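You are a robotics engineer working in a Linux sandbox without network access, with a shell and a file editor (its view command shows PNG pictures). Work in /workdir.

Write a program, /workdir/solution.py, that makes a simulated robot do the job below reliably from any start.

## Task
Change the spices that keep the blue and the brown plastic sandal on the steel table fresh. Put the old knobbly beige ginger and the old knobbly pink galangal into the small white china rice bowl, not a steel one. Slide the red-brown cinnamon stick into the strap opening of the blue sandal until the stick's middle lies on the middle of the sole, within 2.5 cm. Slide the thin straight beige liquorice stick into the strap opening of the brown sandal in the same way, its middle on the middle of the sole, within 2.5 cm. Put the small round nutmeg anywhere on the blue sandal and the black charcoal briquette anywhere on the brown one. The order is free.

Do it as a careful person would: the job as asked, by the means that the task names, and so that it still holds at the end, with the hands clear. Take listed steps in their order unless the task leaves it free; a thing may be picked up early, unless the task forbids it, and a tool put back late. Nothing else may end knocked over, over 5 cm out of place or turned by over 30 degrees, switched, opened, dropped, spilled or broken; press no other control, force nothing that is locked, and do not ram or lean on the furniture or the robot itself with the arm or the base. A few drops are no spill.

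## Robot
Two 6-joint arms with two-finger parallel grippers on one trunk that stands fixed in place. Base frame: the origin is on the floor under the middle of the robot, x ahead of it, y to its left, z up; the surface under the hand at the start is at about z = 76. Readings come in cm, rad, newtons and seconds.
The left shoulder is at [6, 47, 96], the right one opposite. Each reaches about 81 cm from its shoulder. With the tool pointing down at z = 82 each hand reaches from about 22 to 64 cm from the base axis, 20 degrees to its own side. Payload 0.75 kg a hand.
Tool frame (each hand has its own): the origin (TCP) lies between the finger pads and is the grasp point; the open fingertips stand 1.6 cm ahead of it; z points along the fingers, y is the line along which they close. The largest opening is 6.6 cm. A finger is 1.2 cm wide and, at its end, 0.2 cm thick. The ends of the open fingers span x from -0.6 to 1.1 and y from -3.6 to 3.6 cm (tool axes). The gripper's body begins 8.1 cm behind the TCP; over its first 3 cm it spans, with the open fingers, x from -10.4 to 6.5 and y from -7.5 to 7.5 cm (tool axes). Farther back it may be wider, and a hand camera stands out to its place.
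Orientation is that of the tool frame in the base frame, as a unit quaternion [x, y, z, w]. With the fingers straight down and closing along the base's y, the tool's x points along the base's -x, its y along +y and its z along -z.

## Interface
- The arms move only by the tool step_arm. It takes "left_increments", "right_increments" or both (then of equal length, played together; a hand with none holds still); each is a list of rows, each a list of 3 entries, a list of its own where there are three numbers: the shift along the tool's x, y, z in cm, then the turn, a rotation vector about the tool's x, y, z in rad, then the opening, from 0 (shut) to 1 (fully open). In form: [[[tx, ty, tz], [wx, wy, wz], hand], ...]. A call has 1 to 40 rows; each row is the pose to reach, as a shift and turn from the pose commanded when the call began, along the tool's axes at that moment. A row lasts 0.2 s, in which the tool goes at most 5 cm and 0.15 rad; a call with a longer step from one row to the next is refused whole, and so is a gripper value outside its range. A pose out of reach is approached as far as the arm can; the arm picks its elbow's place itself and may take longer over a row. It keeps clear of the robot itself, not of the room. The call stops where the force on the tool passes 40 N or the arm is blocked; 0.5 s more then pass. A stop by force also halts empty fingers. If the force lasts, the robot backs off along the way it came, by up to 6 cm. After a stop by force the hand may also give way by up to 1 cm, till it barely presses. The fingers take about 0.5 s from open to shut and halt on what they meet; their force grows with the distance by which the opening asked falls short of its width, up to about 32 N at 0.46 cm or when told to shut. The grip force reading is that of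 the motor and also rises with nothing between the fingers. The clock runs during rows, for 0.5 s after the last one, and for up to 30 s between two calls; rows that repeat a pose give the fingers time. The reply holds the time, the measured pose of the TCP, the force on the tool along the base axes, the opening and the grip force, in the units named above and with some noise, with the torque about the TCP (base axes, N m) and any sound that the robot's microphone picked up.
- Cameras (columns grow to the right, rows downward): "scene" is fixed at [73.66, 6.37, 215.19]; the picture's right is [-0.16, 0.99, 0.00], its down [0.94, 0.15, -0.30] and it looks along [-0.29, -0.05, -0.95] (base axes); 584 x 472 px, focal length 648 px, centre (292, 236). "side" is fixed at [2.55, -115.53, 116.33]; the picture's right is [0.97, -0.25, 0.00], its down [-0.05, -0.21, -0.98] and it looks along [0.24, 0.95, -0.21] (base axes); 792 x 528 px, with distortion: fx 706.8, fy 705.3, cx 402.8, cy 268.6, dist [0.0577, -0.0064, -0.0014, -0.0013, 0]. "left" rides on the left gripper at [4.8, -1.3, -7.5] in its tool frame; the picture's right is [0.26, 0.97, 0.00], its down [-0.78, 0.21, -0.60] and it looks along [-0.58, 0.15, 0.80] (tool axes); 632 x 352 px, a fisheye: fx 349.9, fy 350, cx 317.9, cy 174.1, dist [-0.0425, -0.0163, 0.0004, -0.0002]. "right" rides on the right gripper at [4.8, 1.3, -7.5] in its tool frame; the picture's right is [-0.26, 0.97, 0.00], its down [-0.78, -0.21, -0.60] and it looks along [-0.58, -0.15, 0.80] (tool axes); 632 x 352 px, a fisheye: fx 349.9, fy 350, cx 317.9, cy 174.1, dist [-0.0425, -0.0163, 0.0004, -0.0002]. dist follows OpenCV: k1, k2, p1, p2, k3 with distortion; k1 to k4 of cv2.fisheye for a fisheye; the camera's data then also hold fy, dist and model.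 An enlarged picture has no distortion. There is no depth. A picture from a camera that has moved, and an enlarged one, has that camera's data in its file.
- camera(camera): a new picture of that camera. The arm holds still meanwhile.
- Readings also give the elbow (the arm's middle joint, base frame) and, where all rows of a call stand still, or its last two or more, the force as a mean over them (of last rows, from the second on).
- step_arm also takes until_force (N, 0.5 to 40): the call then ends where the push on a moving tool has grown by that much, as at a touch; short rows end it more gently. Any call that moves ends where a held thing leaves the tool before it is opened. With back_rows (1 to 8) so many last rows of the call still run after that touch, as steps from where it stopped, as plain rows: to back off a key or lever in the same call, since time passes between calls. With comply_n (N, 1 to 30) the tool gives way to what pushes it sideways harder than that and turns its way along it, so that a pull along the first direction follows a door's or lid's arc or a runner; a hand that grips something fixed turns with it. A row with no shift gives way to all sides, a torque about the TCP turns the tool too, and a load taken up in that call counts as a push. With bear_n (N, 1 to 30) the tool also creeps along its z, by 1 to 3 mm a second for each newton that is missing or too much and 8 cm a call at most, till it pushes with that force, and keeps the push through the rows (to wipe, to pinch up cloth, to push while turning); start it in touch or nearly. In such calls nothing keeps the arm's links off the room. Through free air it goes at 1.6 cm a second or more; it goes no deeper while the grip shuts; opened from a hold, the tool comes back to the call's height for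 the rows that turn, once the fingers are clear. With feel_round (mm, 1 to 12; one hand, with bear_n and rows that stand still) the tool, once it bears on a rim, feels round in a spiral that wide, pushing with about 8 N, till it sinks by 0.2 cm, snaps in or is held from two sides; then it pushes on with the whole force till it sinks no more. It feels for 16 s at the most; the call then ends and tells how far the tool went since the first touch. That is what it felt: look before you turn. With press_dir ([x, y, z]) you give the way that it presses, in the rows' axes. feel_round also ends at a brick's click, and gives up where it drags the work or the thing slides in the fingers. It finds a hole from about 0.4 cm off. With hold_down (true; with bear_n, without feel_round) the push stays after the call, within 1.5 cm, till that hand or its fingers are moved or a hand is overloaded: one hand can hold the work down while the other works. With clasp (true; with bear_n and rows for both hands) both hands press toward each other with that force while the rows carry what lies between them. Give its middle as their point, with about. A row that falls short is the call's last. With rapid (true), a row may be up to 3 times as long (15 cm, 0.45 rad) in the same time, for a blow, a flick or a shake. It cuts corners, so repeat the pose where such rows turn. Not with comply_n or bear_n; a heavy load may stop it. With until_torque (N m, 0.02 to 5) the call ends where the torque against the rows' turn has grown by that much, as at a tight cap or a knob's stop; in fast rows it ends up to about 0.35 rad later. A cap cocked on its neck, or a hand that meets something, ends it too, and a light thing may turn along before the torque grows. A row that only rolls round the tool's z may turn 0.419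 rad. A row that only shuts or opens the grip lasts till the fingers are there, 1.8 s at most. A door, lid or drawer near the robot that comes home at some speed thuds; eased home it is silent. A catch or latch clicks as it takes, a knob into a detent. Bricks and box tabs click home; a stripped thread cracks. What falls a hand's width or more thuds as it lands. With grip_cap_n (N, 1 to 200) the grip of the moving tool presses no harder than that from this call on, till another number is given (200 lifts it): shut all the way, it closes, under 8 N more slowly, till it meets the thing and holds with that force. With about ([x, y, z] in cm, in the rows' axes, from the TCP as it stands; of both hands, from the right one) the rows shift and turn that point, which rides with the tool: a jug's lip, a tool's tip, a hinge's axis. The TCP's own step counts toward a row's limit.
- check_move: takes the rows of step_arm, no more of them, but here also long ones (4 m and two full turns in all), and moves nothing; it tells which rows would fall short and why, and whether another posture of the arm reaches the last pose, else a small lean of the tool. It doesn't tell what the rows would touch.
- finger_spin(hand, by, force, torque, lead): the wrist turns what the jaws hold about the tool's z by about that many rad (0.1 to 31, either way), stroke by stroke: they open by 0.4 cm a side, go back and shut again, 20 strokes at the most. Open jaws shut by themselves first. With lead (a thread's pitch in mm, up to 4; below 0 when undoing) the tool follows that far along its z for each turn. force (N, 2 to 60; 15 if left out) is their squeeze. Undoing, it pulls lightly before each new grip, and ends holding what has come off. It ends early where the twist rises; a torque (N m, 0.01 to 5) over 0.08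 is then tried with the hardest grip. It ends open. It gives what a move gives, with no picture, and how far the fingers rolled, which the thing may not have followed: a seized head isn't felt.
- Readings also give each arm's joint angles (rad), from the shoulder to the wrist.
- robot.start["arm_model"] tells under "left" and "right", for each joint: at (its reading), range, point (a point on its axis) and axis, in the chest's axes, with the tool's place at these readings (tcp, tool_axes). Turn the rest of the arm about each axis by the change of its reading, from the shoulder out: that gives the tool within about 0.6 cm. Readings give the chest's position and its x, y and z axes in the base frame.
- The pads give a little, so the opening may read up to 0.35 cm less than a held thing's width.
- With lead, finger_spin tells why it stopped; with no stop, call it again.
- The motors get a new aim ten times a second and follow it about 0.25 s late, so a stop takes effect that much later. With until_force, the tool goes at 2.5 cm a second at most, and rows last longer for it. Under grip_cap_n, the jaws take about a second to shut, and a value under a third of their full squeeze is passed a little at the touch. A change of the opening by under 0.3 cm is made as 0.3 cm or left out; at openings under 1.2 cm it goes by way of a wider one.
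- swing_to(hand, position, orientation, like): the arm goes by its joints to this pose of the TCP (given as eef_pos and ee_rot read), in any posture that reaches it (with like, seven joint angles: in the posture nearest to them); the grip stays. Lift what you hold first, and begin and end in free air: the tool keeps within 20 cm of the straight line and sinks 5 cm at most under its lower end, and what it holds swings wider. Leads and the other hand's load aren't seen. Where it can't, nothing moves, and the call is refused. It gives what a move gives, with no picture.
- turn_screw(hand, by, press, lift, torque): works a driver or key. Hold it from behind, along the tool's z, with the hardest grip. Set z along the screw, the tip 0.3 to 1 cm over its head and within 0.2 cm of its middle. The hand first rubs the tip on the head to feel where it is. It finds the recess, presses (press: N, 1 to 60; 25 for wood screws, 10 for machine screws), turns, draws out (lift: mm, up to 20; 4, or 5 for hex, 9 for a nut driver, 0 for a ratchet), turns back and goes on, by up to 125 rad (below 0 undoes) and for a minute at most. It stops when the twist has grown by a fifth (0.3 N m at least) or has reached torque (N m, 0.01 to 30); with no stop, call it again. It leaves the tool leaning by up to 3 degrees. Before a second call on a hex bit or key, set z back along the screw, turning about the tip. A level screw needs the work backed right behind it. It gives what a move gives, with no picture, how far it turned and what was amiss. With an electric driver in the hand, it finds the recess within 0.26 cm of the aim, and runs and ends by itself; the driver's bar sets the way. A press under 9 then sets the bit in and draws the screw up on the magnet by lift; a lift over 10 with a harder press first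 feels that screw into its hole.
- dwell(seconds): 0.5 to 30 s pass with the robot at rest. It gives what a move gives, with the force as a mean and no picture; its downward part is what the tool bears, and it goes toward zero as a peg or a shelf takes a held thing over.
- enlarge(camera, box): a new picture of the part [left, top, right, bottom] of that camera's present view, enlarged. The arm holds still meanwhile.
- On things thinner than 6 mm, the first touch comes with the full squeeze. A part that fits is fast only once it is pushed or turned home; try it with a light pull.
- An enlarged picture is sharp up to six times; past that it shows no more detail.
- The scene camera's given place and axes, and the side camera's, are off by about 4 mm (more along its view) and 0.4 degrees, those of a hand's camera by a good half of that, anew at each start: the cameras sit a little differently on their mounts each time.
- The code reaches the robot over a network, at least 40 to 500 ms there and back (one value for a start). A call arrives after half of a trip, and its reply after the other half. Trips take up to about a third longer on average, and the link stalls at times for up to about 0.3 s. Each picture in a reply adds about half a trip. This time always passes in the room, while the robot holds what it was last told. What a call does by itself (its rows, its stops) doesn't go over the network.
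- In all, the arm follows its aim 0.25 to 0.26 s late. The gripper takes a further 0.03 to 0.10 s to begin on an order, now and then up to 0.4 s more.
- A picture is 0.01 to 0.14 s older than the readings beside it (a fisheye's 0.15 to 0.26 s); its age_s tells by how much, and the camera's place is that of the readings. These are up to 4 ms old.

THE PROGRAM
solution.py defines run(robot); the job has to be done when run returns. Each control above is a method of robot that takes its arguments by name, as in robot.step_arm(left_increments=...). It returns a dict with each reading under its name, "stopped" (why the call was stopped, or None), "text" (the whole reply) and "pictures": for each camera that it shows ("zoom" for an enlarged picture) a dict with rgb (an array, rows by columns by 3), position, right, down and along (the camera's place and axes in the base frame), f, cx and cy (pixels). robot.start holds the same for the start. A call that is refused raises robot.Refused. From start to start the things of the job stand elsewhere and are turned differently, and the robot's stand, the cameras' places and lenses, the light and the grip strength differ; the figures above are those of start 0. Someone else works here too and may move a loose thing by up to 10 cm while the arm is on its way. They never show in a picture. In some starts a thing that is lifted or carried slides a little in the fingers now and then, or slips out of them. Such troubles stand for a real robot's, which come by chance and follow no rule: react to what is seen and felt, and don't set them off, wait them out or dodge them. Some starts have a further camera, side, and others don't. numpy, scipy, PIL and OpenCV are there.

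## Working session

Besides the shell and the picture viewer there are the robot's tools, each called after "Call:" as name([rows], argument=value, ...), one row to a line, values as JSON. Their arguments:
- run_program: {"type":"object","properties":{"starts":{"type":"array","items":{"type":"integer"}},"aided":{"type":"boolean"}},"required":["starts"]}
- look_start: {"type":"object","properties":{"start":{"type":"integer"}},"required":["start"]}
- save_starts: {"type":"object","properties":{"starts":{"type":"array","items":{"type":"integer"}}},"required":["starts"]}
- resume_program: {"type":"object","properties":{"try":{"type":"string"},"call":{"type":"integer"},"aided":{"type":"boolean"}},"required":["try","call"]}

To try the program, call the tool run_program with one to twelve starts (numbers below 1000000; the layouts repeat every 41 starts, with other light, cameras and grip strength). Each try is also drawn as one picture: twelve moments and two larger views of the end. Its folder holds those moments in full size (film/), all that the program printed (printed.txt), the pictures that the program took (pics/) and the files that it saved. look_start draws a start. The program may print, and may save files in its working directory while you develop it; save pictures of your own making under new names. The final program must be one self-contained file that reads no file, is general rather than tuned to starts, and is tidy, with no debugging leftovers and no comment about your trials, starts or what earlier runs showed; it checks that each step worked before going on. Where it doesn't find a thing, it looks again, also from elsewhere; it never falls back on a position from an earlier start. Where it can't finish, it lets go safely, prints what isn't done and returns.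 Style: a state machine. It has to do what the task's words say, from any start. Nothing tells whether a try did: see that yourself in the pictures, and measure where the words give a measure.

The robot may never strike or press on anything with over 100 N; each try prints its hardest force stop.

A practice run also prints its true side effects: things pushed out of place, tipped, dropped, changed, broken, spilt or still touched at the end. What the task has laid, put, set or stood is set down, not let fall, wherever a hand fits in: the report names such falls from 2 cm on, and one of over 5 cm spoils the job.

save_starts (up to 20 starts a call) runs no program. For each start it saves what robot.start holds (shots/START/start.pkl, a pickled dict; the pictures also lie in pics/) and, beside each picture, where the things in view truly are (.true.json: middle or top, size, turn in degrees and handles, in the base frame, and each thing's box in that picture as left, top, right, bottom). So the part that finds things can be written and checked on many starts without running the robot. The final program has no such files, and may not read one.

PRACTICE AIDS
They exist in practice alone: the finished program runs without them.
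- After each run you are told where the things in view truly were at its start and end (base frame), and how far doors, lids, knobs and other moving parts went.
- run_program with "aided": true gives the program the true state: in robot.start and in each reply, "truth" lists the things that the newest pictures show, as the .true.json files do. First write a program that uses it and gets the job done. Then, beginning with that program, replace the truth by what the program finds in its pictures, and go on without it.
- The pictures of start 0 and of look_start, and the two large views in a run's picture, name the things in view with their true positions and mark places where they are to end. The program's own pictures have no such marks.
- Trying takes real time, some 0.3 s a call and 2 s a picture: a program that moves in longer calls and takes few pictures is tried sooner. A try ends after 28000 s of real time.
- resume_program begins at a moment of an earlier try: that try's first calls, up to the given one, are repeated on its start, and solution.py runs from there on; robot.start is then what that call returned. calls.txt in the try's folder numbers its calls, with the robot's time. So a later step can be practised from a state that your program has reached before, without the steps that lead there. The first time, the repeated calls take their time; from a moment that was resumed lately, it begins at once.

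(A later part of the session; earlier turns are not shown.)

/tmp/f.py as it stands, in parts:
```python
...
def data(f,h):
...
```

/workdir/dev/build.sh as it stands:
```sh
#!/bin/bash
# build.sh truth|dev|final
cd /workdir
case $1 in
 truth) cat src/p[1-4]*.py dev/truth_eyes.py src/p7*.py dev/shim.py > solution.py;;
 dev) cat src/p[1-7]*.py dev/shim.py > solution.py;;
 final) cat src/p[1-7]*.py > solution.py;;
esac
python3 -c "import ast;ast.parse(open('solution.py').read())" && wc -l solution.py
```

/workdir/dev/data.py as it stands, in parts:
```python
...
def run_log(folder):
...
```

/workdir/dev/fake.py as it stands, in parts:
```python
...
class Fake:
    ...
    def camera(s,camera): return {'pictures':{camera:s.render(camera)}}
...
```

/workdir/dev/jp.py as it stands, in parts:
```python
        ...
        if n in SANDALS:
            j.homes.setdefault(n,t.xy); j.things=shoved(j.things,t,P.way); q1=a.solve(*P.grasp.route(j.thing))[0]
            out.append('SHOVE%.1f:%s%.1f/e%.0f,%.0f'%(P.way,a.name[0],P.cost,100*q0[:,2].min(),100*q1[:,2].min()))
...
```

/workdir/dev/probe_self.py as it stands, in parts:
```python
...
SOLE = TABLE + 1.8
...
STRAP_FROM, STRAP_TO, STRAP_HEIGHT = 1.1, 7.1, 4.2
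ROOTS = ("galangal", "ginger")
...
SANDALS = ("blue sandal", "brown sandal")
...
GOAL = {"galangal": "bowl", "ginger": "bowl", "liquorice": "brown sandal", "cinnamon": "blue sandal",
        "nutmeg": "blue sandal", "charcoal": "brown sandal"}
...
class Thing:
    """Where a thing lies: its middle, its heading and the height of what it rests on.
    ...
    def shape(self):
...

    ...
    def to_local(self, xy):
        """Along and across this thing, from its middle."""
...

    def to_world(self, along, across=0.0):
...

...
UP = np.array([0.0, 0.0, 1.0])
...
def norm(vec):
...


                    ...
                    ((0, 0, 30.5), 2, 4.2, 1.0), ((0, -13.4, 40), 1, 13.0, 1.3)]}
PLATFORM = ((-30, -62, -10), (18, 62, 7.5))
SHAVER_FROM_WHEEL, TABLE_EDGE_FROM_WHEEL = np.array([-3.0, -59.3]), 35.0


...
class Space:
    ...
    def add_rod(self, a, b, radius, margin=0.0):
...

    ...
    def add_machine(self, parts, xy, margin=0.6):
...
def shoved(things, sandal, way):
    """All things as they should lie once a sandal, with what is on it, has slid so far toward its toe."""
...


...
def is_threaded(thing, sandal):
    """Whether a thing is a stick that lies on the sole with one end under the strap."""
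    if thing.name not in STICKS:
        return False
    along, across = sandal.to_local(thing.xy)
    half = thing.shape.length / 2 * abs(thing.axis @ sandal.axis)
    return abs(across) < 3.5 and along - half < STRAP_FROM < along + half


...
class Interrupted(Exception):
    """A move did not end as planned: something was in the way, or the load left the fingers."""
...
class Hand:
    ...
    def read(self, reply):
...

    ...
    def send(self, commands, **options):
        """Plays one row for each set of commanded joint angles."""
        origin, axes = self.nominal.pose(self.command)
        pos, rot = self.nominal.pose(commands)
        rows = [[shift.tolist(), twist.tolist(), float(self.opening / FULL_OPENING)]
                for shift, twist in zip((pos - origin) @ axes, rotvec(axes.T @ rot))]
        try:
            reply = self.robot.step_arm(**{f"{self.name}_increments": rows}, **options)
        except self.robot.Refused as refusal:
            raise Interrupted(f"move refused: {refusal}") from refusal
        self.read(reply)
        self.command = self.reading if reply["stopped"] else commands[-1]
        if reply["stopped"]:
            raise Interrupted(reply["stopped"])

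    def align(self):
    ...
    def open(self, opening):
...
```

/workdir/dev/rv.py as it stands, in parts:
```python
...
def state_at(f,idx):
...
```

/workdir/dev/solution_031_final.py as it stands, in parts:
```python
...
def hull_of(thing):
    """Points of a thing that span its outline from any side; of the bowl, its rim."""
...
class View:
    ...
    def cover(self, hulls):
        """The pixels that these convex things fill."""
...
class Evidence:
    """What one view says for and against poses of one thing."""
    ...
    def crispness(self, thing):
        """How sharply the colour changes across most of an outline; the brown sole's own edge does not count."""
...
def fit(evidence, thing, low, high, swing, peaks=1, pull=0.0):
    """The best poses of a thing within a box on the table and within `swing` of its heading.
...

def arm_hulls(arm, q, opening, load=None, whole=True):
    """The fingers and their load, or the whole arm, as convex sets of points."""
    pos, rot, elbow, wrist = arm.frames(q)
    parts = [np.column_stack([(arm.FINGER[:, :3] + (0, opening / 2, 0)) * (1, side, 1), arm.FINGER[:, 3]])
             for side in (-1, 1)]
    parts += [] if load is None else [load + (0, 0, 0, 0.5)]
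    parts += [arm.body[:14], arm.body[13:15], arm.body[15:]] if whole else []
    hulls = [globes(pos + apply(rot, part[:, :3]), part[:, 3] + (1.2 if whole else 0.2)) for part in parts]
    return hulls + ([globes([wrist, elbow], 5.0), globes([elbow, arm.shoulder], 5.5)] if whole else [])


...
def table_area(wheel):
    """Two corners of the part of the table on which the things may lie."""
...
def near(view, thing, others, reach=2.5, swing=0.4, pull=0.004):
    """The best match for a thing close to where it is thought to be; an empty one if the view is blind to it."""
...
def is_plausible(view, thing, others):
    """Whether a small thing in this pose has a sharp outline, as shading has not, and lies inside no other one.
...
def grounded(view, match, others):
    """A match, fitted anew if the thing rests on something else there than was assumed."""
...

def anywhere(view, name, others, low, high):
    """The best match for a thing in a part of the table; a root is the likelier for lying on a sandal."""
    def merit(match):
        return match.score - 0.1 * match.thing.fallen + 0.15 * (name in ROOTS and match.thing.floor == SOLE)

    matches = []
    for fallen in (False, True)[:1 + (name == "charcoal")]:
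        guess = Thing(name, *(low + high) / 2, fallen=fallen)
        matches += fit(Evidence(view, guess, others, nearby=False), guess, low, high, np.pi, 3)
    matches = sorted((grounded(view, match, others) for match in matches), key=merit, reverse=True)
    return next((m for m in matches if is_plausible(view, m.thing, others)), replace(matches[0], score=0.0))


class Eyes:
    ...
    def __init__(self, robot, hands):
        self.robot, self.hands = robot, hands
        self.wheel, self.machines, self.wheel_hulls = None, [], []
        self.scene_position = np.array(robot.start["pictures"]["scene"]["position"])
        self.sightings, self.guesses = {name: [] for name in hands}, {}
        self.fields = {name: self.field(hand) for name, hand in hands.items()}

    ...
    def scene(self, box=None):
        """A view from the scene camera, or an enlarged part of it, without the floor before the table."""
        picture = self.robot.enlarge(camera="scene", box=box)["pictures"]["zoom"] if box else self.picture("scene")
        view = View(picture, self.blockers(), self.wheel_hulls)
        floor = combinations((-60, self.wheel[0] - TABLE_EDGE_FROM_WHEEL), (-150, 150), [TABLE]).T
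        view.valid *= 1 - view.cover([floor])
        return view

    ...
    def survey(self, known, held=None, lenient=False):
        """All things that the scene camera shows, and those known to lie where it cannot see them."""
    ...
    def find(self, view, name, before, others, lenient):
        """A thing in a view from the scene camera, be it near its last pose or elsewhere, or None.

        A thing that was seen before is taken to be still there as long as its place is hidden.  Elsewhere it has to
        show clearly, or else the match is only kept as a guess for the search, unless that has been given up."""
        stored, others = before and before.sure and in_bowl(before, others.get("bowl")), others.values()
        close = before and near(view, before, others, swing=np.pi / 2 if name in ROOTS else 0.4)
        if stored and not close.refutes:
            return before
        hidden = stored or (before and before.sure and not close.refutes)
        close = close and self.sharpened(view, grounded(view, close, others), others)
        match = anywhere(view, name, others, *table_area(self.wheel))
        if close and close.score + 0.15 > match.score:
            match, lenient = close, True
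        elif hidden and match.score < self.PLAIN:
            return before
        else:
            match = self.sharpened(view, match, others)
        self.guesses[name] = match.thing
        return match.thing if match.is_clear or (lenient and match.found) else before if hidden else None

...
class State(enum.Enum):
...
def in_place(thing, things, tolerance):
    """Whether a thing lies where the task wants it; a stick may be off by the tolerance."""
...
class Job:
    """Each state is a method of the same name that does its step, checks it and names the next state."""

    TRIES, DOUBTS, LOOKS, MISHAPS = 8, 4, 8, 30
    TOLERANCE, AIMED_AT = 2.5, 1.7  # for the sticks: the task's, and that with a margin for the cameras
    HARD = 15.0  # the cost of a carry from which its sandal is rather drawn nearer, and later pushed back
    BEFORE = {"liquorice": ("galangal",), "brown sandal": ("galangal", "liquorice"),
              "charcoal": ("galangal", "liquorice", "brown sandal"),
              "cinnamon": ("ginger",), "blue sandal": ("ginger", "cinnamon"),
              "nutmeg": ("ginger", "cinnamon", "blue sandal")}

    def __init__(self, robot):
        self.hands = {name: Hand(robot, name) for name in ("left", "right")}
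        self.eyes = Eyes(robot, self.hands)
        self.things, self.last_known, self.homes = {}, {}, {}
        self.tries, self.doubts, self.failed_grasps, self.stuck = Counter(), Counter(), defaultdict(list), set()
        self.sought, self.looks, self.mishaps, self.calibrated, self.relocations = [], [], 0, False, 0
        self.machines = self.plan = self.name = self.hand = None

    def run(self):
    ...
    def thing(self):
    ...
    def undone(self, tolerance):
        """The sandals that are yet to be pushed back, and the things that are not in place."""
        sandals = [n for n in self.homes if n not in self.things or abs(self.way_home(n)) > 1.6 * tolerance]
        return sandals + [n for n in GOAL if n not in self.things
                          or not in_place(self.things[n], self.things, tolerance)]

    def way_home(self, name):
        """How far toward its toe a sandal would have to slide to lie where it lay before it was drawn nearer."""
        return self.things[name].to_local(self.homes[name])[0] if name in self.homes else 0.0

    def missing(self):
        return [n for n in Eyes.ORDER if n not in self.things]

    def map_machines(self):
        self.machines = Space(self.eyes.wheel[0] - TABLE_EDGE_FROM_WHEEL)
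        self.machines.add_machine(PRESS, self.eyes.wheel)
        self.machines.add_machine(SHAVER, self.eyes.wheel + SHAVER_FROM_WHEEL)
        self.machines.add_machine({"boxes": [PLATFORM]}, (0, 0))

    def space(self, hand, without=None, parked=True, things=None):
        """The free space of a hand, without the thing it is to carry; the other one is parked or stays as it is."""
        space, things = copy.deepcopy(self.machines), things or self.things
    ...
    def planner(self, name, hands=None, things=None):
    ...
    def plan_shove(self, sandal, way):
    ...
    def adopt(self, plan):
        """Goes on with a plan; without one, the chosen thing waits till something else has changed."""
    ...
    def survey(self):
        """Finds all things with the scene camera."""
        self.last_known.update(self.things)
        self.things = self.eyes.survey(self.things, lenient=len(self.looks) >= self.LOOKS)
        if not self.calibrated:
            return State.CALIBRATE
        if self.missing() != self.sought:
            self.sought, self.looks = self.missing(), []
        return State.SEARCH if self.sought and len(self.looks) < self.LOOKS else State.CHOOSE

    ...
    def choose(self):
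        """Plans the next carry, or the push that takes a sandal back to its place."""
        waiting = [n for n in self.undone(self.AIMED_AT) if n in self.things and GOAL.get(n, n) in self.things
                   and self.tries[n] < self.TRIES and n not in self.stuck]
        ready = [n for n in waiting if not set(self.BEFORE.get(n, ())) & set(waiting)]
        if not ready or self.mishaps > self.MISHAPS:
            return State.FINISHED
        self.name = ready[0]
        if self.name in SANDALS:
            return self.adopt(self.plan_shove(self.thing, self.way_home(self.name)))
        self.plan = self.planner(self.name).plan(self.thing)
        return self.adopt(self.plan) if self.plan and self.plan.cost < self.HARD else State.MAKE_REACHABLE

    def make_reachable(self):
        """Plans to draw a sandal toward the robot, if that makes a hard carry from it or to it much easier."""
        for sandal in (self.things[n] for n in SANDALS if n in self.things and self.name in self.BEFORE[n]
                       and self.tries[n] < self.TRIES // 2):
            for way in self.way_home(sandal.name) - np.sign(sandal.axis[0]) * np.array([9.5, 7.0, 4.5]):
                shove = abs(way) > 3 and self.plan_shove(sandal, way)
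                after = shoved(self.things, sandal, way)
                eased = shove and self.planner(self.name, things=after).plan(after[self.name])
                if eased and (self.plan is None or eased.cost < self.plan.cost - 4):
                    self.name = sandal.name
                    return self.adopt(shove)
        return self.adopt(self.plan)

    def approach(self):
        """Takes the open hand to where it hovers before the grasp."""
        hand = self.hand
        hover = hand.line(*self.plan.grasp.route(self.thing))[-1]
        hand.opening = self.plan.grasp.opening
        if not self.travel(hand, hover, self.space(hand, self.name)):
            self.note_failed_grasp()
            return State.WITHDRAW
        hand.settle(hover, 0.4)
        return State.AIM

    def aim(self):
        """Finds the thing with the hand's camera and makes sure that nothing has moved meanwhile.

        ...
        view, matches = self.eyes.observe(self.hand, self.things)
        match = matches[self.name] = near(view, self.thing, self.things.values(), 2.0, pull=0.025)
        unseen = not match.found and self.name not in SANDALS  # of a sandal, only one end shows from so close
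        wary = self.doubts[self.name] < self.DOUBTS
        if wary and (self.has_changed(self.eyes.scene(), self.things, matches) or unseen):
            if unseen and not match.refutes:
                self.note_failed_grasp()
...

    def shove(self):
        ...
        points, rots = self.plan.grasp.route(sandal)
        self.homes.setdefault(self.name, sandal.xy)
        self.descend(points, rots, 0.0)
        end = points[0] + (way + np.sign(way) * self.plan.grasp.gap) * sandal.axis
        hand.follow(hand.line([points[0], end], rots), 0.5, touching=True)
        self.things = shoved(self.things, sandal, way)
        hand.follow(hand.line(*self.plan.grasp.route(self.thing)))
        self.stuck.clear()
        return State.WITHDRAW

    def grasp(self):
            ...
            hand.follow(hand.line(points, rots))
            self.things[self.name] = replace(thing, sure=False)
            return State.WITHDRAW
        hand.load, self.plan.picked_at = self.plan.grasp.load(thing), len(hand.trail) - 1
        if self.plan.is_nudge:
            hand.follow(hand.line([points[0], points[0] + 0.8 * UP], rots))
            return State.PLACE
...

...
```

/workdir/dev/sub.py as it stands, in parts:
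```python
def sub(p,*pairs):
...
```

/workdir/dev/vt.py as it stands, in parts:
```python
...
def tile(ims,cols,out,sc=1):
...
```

View /workdir/view/a.png

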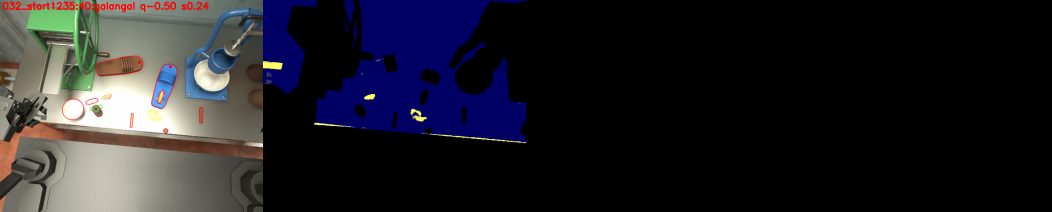

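```bash
cd /workdir; cat > /tmp/d1.py <<'E'
import sys; sys.argv=['x']
src=open('/workdir/dev/rv.py').read().split("if __name__")[0]; exec(src)
d,eyes,hands,K,T,v=state_at('/workdir/runs/032_start1235',40)
print(eyes.wheel,K['galangal'],T['galangal'])
others=[t for n,t in K.items() if n not in('galangal','nutmeg','charcoal')]
low,high=table_area(eyes.wheel); g=Thing('galangal',*(low+high)/2)
for m in fit(Evidence(v,g,others,nearby=False),g,low,high,np.pi,6): print(m.thing.xy,round(m.thing.yaw,2),'score %.2f seen %.2f'%(m.score,m.seen),is_plausible(v,m.thing,others),Evidence(v,m.thing,others).crispness(m.thing))
m=near(v,T['galangal'],others); print('true',m.score,m.seen,m.thing.xy)
E=Evidence(v,g,others,nearby=False).image
a=np.uint8(v.rgb[:,:,::-1]*255); b=np.uint8(np.dstack([E[...,0]*100,E[...,1]*255,E[...,1]*255]))
tile([cv2.resize(x[170:320,90:330],None,fx=3,fy=3,interpolation=cv2.INTER_NEAREST) for x in (a,b)],2,'/workdir/view/a.png')
L=data.run_log('/workdir/runs/032_start1235'); print(L[42]['things']['galangal'])
E
python3 /tmp/d1.py
```

```text
[60.6 30.2] Thing(name='galangal', x=np.float64(39.1056590526465), y=np.float64(30.23377362589474), yaw=np.float64(1.9477874452256714), floor=77.8, fallen=False, sure=False, faint=False) Thing(name='galangal', x=42.6, y=23.4, yaw=np.float64(-1.1519173063162575), floor=75.0, fallen=False, sure=True, faint=False)
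[25.69 46.01] -1.57 score 0.37 seen 0.46 True 0.85974705
[42.7  23.15] -1.15 score 0.28 seen 1.00 True 0.37406176
[26.26 -9.76] 0.91 score 0.27 seen 0.59 True 0.76846755
[25.63 47.87] 1.61 score 0.27 seen 0.36 True 0.916085
[42.7  23.39] 1.82 score 0.23 seen 1.00 True 0.33660075
[25.99 -7.03] -0.81 score 0.22 seen 0.52 True 0.80889463
true 0.9205755 1.0 [43.05 23.4 ]
{'name': 'galangal', 'x': np.float64(25.689999999999994), 'y': np.float64(46.010000000000005), 'yaw': np.float64(-1.5707963267948966), 'floor': 76.0, 'fallen': False, 'sure': True, 'faint': False}
```

View /workdir/view/a.png

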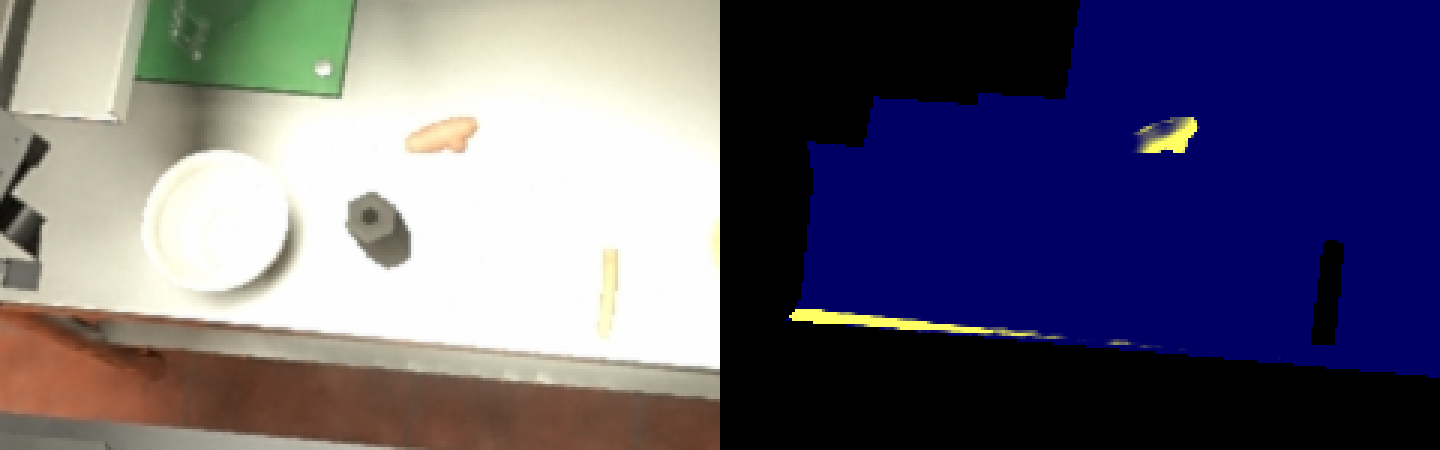

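```bash
cd /workdir; cat dev/sub.py; cat dev/sq.py; cat dev/sa.py; cat > /tmp/e1.py <<'E'
exec(open('/workdir/dev/sub.py').read())
sub('p4',('''        self.command = self.reading if reply["stopped"] else commands[-1]
        if reply["stopped"]:
            raise Interrupted(reply["stopped"])
''','''        halt = reply["stopped"] or ("out of reach" in reply["text"] and "the arm fell short of a pose")
        self.command = self.reading if halt else commands[-1]
        if halt:
            raise Interrupted(halt)
'''))
sub('p2',('''PLATFORM = ((-30, -62, -10), (18, 62, 7.5))
''','''PLATFORM = ((-30, -62, -10), (18, 62, 7.5))
COLUMN_RADIUS = 8.5  # the room that the robot keeps round the column under each shoulder
'''))
sub('p3',('''    along, across = sandal.to_local(thing.xy)
    half = thing.shape.length / 2 * abs(thing.axis @ sandal.axis)
    return abs(across) < 3.5 and along - half < STRAP_FROM < along + half
''','''    tail, nose = sorted(tuple(sandal.to_local(thing.to_world(end * thing.shape.length / 2))) for end in (-1, 1))
    return tail[0] < STRAP_FROM < nose[0] and abs(nose[1]) < 4.6 and abs(tail[1] + nose[1]) / 2 < 3.5
'''))
sub('p6',('''def anywhere(view, name, others, low, high):
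    """The best match for a thing in a part of the table; a root is the likelier for lying on a sandal."""
    def merit(match):
        return match.score - 0.1 * match.thing.fallen + 0.15 * (name in ROOTS and match.thing.floor == SOLE)

    matches = []
    for fallen in (False, True)[:1 + (name == "charcoal")]:
        guess = Thing(name, *(low + high) / 2, fallen=fallen)
        matches += fit(Evidence(view, guess, others, nearby=False), guess, low, high, np.pi, 3)
    matches = sorted((grounded(view, match, others) for match in matches), key=merit, reverse=True)
    return next((m for m in matches if is_plausible(view, m.thing, others)), replace(matches[0], score=0.0))
''','''def anywhere(view, name, others, low, high, before=None):
    """The best match for a thing in a part of the table.

    It is the likelier for lying near where it lay before; a root that was never seen, for lying on a sandal."""
    def merit(match):
        likely = norm(match.thing.xy - before.xy) < STRAY if before else name in ROOTS and match.thing.floor == SOLE
        return match.score - 0.1 * match.thing.fallen + 0.15 * likely

    matches = []
    for fallen in (False, True)[:1 + (name == "charcoal")]:
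        guess = Thing(name, *(low + high) / 2, fallen=fallen)
        matches += fit(Evidence(view, guess, others, nearby=False), guess, low, high, np.pi, 3)
    if before and name in ROOTS:
        corners = np.clip([before.xy - STRAY, before.xy + STRAY], low, high)
        matches += fit(Evidence(view, before, others), replace(before, faint=False), *corners, np.pi, 3)
    matches = sorted((grounded(view, match, others) for match in matches), key=merit, reverse=True)
    return next((m for m in matches if m.thing.x > low[0] - 0.2 and is_plausible(view, m.thing, others)),
                replace(matches[0], score=0.0))
'''),
('''def arm_hulls(arm, q,''','''STRAY = 12.0  # how far from its last place a thing that has moved is likely to lie


def arm_hulls(arm, q,'''),
('''        self.sightings, self.guesses = {name: [] for name in hands}, {}
''','''        self.sightings, self.guesses, self.mirages = {name: [] for name in hands}, {}, []
'''),
('''        """A view from the scene camera, or an enlarged part of it, without the floor before the table."""
''','''        """A view from the scene camera, or an enlarged part of it.

        It leaves out the floor before the table, and the mirages: spots that have passed for a thing and were none."""
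'''),
('''view.cover([floor])''','''view.cover([floor] + [hull_of(mirage) for mirage in self.mirages])'''),
('''        match = anywhere(view, name, others, *table_area(self.wheel))
        if close and''','''        match = anywhere(view, name, others, *table_area(self.wheel), before)
        if close and'''),
('''        elif hidden and match.score < self.PLAIN:
''','''        elif hidden and (match.score < self.PLAIN or norm(match.thing.xy - before.xy) > STRAY):
'''))
E
python3 /tmp/e1.py
```

```text
def sub(p,*pairs):
    p='/workdir/src/'+[f for f in __import__('os').listdir('/workdir/src') if f.startswith(p)][0]
    s=open(p).read()
    for a,b in pairs:
        if isinstance(a,tuple):
            assert s.count(a[0])==1,(p,s.count(a[0]),a[0]); i=s.index(a[0]); a=s[i:s.index(a[1],i)]
        assert s.count(a)==1,(p,s.count(a),a)
        s=s.replace(a,b)
    open(p,'w').write(s)
"""Quality at the true places in the saved starts' scene pictures: sq.py out [names]"""
exec(open('/workdir/dev/sa.py').read().split("if __name__")[0])
def quick(i):
    f='/tmp/sqc/%d.pkl'%i
    if not os.path.exists(f):
        eyes,T,hub=setup(i); v=eyes.scene(); os.makedirs('/tmp/sqc',exist_ok=True)
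        off=np.median([m.thing.xy-t.xy for t in T.values() for m in [near(v,t,T.values(),2.4,.2)] if m.is_clear],0)
        pickle.dump((eyes.robot.pic,eyes.blockers(),eyes.wheel_hulls,eyes.wheel,{n:dict(t.__dict__,x=t.x+off[0],y=t.y+off[1]) for n,t in T.items()}),open(f,'wb'))
    pic,bl,wh,wheel,T=pickle.load(open(f,'rb')); T={n:Thing(**t) for n,t in T.items()}
    v=View(data.rgb(pic),bl,wh); v.valid*=1-v.cover([combinations((-60,wheel[0]-TABLE_EDGE_FROM_WHEEL),(-150,150),[TABLE]).T])
    return v,T,wheel
def q1(i):
    v,T,_=quick(i); o={}
    for n,t in T.items():
        if len(sys.argv)>2 and n[:3] not in sys.argv[2:]: continue
        e=Evidence(v,t,T.values(),False); m=fit(e,t,t.xy-.6,t.xy+.6,.05)[0]
        if m.seen>.6: o[n]=(m.quality,e.crispness(m.thing) if n in GOAL else 1,norm(m.thing.xy-t.xy))
    return i,o
if __name__=='__main__':
    with Pool(2) as p: R=dict(p.map(q1,sorted(int(i) for i in os.listdir('/workdir/shots'))))
    for n in Eyes.ORDER:
        L=sorted((o[n][0],i) for i,o in R.items() if n in o)
        if L: print(n[:3],len(L),'med %.2f'%L[len(L)//2][0],'off %.2f'%np.percentile([o[n][2] for o in R.values() if n in o],90),' '.join('%d:%.2f'%(i,q) for q,i in L[:9]),'| crisp',' '.join('%d:%.2f'%(i,o[n][1]) for i,o in R.items() if n in o and o[n][1]<.25))
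"""Survey of saved starts: sa.py [ids...]; things hidden from the scene camera are left out."""
exec(open('/workdir/dev/rp.py').read())
from multiprocessing import Pool
cv2.setNumThreads(1)
def setup(i):
    s,T,hub=shot(i); rob=Stub([s]); hands={n:Hand(rob,n) for n in('left','right')}; eyes=Eyes(rob,hands)
    rob.pic=dict(s['pictures']['scene'],file='/workdir/shots/%d/pics/000_scene.png'%i); ok=eyes.find_machines()
    return eyes,T,hub
def one(i):
    eyes,T,hub=setup(i); F=eyes.survey({}); v=eyes.scene(); o=''
    if hub is not None and norm(hub-eyes.wheel)>1.6: o+=' wheel:%.1f'%norm(hub-eyes.wheel)
    for n,t in T.items():
        m=near(v,t,T.values(),1.5,.2)
        if n not in F:
            if m.seen>.4: o+=' %s:none(q%.2f s%.2f)'%(n[:3],m.quality,m.seen)
            continue
        e=norm(F[n].xy-t.xy); a=abs(wrap(F[n].yaw-t.yaw,2*np.pi if n in SANDALS else np.pi)) if n in SANDALS+STICKS+ROOTS else 0
        if e>1.7 or a>.25: o+=' %s:WRONG %.1f/%d(q%.2f s%.2f)'%(n[:3],e,np.degrees(a),m.quality,m.seen)
        elif m.seen>.6 and m.quality<.62: o+=' %s:weak%.2f'%(n[:3],m.quality)
    return i,o
if __name__=='__main__':
    ids=[int(a) for a in sys.argv[1:]] or sorted(int(i) for i in os.listdir('/workdir/shots'))
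    with Pool(2) as p:
        for i,o in p.imap(one,ids):
            if o: print(i,o,flush=True)
```

```bash
cd /workdir; cat > /tmp/e2.py <<'E'
exec(open('/workdir/dev/sub.py').read())
sub('p7',
('''    HARD = 15.0  # the cost of a carry from which its sandal is rather drawn nearer, and later pushed back
''','''    SLIDES = {3.4: 4.0, 9.5: 11.0, 7.0: 11.0}  # cm that a sandal may be slid to ease a carry: the cost of that
    ASTRAY = 4.3  # a sandal that lies farther from its place is pushed back
    HARD = 9.0  # the cost of a carry from which a slide is considered
'''),
('''        self.machines = self.plan = self.name = self.hand = None
''','''        self.machines = self.plan = self.name = self.hand = self.unseen = None
'''),
('''abs(self.way_home(n)) > 1.6 * tolerance]''','''norm(self.things[n].xy - home) > self.ASTRAY]'''),
('''sandals = [n for n in self.homes if''','''sandals = [n for n, home in self.homes.items()
                   if'''),
('''to lie where it lay before it was drawn nearer."""''','''to lie where it lay before it was shoved."""'''),
('''        self.machines.add_machine({"boxes": [PLATFORM]}, (0, 0))
''','''        self.machines.add_machine({"boxes": [PLATFORM]}, (0, 0))
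        for hand in self.hands.values():
            self.machines.add_rod(hand.nominal.shoulder - 12 * UP, hand.nominal.shoulder, COLUMN_RADIUS)
'''),
('''        self.things = self.eyes.survey(self.things, lenient=len(self.looks) >= self.LOOKS)
''','''        lenient = len(self.looks) >= self.LOOKS
        if lenient:
            self.eyes.mirages.clear()
        self.things = self.eyes.survey(self.things, lenient=lenient)
'''),
(('''    def make_reachable(self):''','''    def approach(self):'''),
'''    def make_reachable(self):
        """Plans to slide a sandal along its length, if that makes a hard carry from it or to it much easier."""
        plan, name, least = self.plan, self.name, self.plan.cost if self.plan else np.inf
        for sandal in (self.things[n] for n in SANDALS if n in self.things and self.name in self.BEFORE[n]
                       and self.tries[n] < self.TRIES // 2):
            for (slide, cost), sign in itertools.product(self.SLIDES.items(), (1, -1)):
                way = self.way_home(sandal.name) + sign * slide
                shove = abs(way) > 2.5 and cost < least and self.plan_shove(sandal, way)
                after = shoved(self.things, sandal, way)
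                eased = shove and self.planner(self.name, things=after).plan(after[self.name])
                if eased and eased.cost + cost < least:
                    plan, name, least = shove, sandal.name, eased.cost + cost
        self.name = name
        return self.adopt(plan)

'''),
('''        unseen = not match.found and self.name not in SANDALS  # of a sandal, only one end shows from so close
''','''        self.unseen = not match.found and self.name not in SANDALS  # of a sandal, only one end shows from so close
'''),
('''matches) or unseen):
            if unseen and''','''matches) or self.unseen):
            if self.unseen and'''),
('''            self.things[self.name] = replace(thing, sure=False)
            return State.WITHDRAW
''','''            self.things[self.name] = replace(thing, sure=False)
            self.eyes.mirages += [thing] * self.unseen
            return State.WITHDRAW
        self.eyes.mirages.clear()
'''))
E
python3 /tmp/e2.py; (python3 dev/jp.py $(seq 0 20) > /tmp/jq_a.txt &  python3 dev/jp.py $(seq 21 40) > /tmp/jq_b.txt; wait); cat /tmp/jp_a.txt /tmp/jp_b.txt > /tmp/jp_old.txt; cat /tmp/jq_a.txt /tmp/jq_b.txt > /tmp/jp_new.txt; diff /tmp/jp_old.txt /tmp/jp_new.txt
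```

```text
6,7c6,7
< 5 gal:l13.7/e91/t32/r0.1 liq:l7.3/e154/t13/r0.5 
< 6 gal:l13.6*/e77/t35/r0.4 gin:r6.3*/e92/t13/r2.7 liq:l6.7/e79/t34/r0.1 
---
> 5 SHOVE3.4:l8.8/e139,122 gal:l8.6/e97/t31/r0.4 cha:l7.0/e85/t50/r1.7 
> 6 SHOVE3.4:l4.0/e86,109 gal:l7.8/e99/t29/r0.2 gin:r6.3*/e92/t13/r2.7 
13c13
< 12 SHOVE9.5:l8.3/e75,122 gin:l2.5/e78/t41/r1.4 liq:l3.2/e78/t0/r0.7 SHOVE-9.5:l0.5/e129,94 cha:l2.6/e77/t60/r1.2 
---
> 12 SHOVE3.4:l8.4/e75,96 gal:l5.7/e80/t32/r0.5 gin:l2.5/e78/t41/r1.4 
15c15
< 14 gin:r11.7*/e73/t35/r0.3 liq:l2.2/e75/t6/r1.6 cin:r12.5*/e102/t0/r2.8 cin:r8.5/e77/t31/r0.1 
---
> 14 gin:r11.7*/e73/t35/r0.3 liq:l2.2/e75/t6/r1.6 SHOVE3.4:r9.5/e72,96 cin:r4.3/e77/t20/r0.5 
```

```bash
cd /workdir; cat > /tmp/e3.py <<'E'
exec(open('/workdir/dev/sub.py').read())
sub('p7',
('''    ASTRAY = 4.3  # a sandal that lies farther from its place is pushed back
''','''    ASTRAY = 4.3  # a sandal that has been slid farther is pushed back
'''),
('''self.things, self.last_known, self.homes = {}, {}, {}''','''self.things, self.last_known, self.slid = {}, {}, Counter()'''),
(('''        sandals = [n for n, home in''','''    def missing(self):'''),
'''        sandals = [n for n in SANDALS if abs(self.slid[n]) > self.ASTRAY]
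        return sandals + [n for n in GOAL if n not in self.things
                          or not in_place(self.things[n], self.things, tolerance)]

'''),
('''self.plan_shove(self.thing, self.way_home(self.name))''','''self.plan_shove(self.thing, -self.slid[self.name])'''),
('''way = self.way_home(sandal.name) + sign * slide''','''way = sign * slide - self.slid[sandal.name]'''),
('''        self.homes.setdefault(self.name, sandal.xy)
''','''        self.things[self.name] = replace(sandal, sure=False)
'''),
('''        self.things = shoved(self.things, sandal, way)
''','''        self.things = shoved(self.things, sandal, way)
        self.slid[self.name] += way
'''),
('''        """Finds all things with the scene camera."""
''','''        """Finds all things with the scene camera, and how far a sandal that was shoved has truly gone."""
'''),
('''        self.things = self.eyes.survey(self.things, lenient=lenient)
''','''        self.things = self.eyes.survey(self.things, lenient=lenient)
        for name in SANDALS:
            if name in self.things and name in self.last_known and not self.last_known[name].sure:
                self.slid[name] += self.last_known[name].to_local(self.things[name].xy)[0]
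'''))
s=open('/workdir/dev/jp.py').read().replace("j.homes.setdefault(n,t.xy);","j.slid[n]+=P.way;"); open('/workdir/dev/jp.py','w').write(s)
E
python3 /tmp/e3.py; grep -n "homes\|way_home" src/*.py; python3 dev/jp.py 5 9; SRC=/tmp/src_031 python3 dev/sa.py > /tmp/sa_old.txt; python3 dev/sa.py > /tmp/sa_new.txt; wc -l /tmp/sa_*.txt; diff /tmp/sa_old.txt /tmp/sa_new.txt; ls shots | wc -l
```

```text
5 SHOVE3.4:l8.8/e139,122 gal:l8.6/e97/t31/r0.4 cha:l7.0/e85/t50/r1.7 
9 SHOVE9.5:r19.5/e71,130 gal:l4.9/e75/t29/r0.6 liq:r3.2/e77/t6/r1.2 SHOVE-9.5:l0.5/e126,94 cha:l7.2/e87/t50/r1.0 
Still running in the background as job /tmp/bash_jobs.1000/d71225404453 (pid 14518).
```

```bash
cd /workdir; cat dev/rp.py; cat dev/vr.py | head -40
```

```text
"""Replays a recorded run's pictures through Eyes."""
exec(open('/workdir/dev/vt.py').read())
class Stub:
    def __init__(s,L): s.start=L[0]; s.pic=None
    def camera(s,camera): return {'pictures':{camera:data.rgb(s.pic)}}
    def enlarge(s,camera,box):
        p=data.rgb(s.pic); k=p['rgb'].shape[1]/(box[2]-box[0])
        return {'pictures':{'zoom':dict(p,rgb=cv2.resize(p['rgb'][box[1]:box[3],box[0]:box[2]],None,fx=k,fy=k),f=p['f']*k,cx=(p['cx']-box[0])*k,cy=(p['cy']-box[1])*k)}}
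def replay(folder):
    L=data.run_log(folder); rob=Stub(L); hands={n:Hand(rob,n) for n in('left','right')}; eyes=Eyes(rob,hands); T={}; take(T,L[0]['truth'])
    rob.pic=L[0]['pictures']['scene']; eyes.find_machines()
    for d in L[1:]:
        if 'left_joint angles' in d:
            for h in hands.values(): h.read(d)
        if d.get('truth'): take(T,d['truth'])
        if d['call']=='camera':
            rob.pic=d['pictures'][d['args']['camera']]
            yield d,eyes,hands,T
RUNS=sorted(glob.glob('/workdir/runs/00[568]_start*'))
"""Vision regression: vr.py starts | surveys folders... | goals folders..."""
exec(open('/workdir/dev/rp.py').read())
def diff(F,T,held=None):
    o=''
    for n,t in T.items():
        if n==held or t.floor<70: continue
        if n not in F: o+=' %s:none'%n[:3]; continue
        e=norm(F[n].xy-t.xy); a=abs(wrap(F[n].yaw-t.yaw,2*np.pi if n in SANDALS else np.pi)) if n in SANDALS+STICKS+ROOTS else 0
        if in_bowl(t,T['bowl']):
            if not in_bowl(F[n],F.get('bowl')): o+=' %s:notinbowl'%n[:3]
        elif e>1.5 or a>.25: o+=' %s:%.1f/%d'%(n[:3],e,np.degrees(a))
    return o
def setup(f):
    L=data.run_log(f); rob=Stub(L); hands={n:Hand(rob,n) for n in('left','right')}
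    rob.start=dict(L[0],pictures={c:data.rgb(p) for c,p in L[0]['pictures'].items()}); eyes=Eyes(rob,hands)
    rob.pic=L[0]['pictures']['scene']; eyes.find_machines(); T={}; take(T,L[0]['truth'])
    for d,nx in zip(L[1:],L[2:]+[L[-1]]):
        if 'left_joint angles' in d:
            for h in hands.values(): h.read(d)
        if d.get('truth'): take(T,d['truth'])
        if d['call']=='camera':
            rob.pic=d['pictures'][d['args']['camera']]
            if 'offsets' in d:
                for n,h in hands.items(): h.correct(nx['offsets'][n][:6],nx['offsets'][n][6:]); h.load=d.get('loads',{}).get(n)
            yield d,eyes,hands,T,{n:Thing(**t) for n,t in d.get('things',{}).items()}
mode=sys.argv[1]
if mode=='starts':
  for i in range(int(sys.argv[2]),int(sys.argv[3])):
    s,T,hub=shot(i); rob=Stub([s]); hands={n:Hand(rob,n) for n in('left','right')}; eyes=Eyes(rob,hands)
    rob.pic=dict(s['pictures']['scene'],file='/workdir/shots/%d/pics/000_scene.png'%i); eyes.find_machines()
    o=diff(eyes.survey({}),T)
    if o: print(i,o,flush=True)
if mode=='surveys':
  for f in sys.argv[2:]:
    o=''
    for d,eyes,hands,T,K in setup(f):
        if d['state']=='SURVEY' and d['args']['camera']=='scene':
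            e=diff(eyes.survey(K),T)
            if e: o+=' [%d%s]'%(d['index'],e)
    print(f[5:],o,flush=True)
```

```bash
wc -l /tmp/sa_*.txt; ls /workdir/shots | wc -l; tail -3 /tmp/sa_old.txt /tmp/sa_new.txt; ps aux | grep sa.py | head -4
```

```text
  13 /tmp/sa_new.txt
  14 /tmp/sa_old.txt
  27 total
113
agent    14783  0.0  0.0   4320  2640 ?        S    04:16   0:00 grep sa.pytail: option used in invalid context -- 3
```

```bash
cd /workdir; diff /tmp/sa_old.txt /tmp/sa_new.txt; echo ---; cat /tmp/sa_new.txt; cat > /tmp/d2.py <<'E'
import sys; sys.argv=['x']
src=open('/workdir/dev/rv.py').read().split("if __name__")[0]; exec(src)
d,eyes,hands,K,T,v=state_at('/workdir/runs/032_start1235',40)
t0=time.time(); F=eyes.survey(K); print(F['galangal'],time.time()-t0)
E
python3 /tmp/d2.py; dev/build.sh dev; python3 dev/fake.py 5 2>&1 | tail -5
```

```text
---
0  wheel:1.9 cin:WRONG 1.7/0(q0.96 s0.39) nut:WRONG 1.7/0(q0.93 s0.76)
21  cha:none(q0.50 s0.82)
23  nut:WRONG 35.4/0(q0.00 s0.00)
35  cin:WRONG 67.3/88(q0.33 s0.11)
40  wheel:5.1
83  nut:WRONG 11.8/0(q0.00 s0.00)
87  nut:WRONG 21.0/0(q0.65 s0.18)
98  wheel:1.9 bow:WRONG 2.2/0(q0.92 s0.60) gal:WRONG 1.9/2(q0.96 s1.00) liq:WRONG 1.8/0(q0.95 s1.00) cha:WRONG 1.9/0(q0.98 s1.00) blu:WRONG 1.8/0(q0.97 s0.95) bro:WRONG 1.8/0(q0.94 s0.85)
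100  nut:weak0.61
107  wheel:1.7
109  gin:weak0.61
131  bow:none(q0.46 s0.44)
140  bow:none(q0.66 s0.45)
166  bow:weak0.62
Thing(name='galangal', x=np.float64(42.735659052646504), y=np.float64(23.273773625894737), yaw=np.float64(1.9582594207376367), floor=76.0, fallen=False, sure=True, faint=False) 1.3580198287963867
2390 solution.py
all six things are in place
{'galangal': True, 'ginger': True, 'liquorice': True, 'cinnamon': True, 'nutmeg': True, 'charcoal': True}
```

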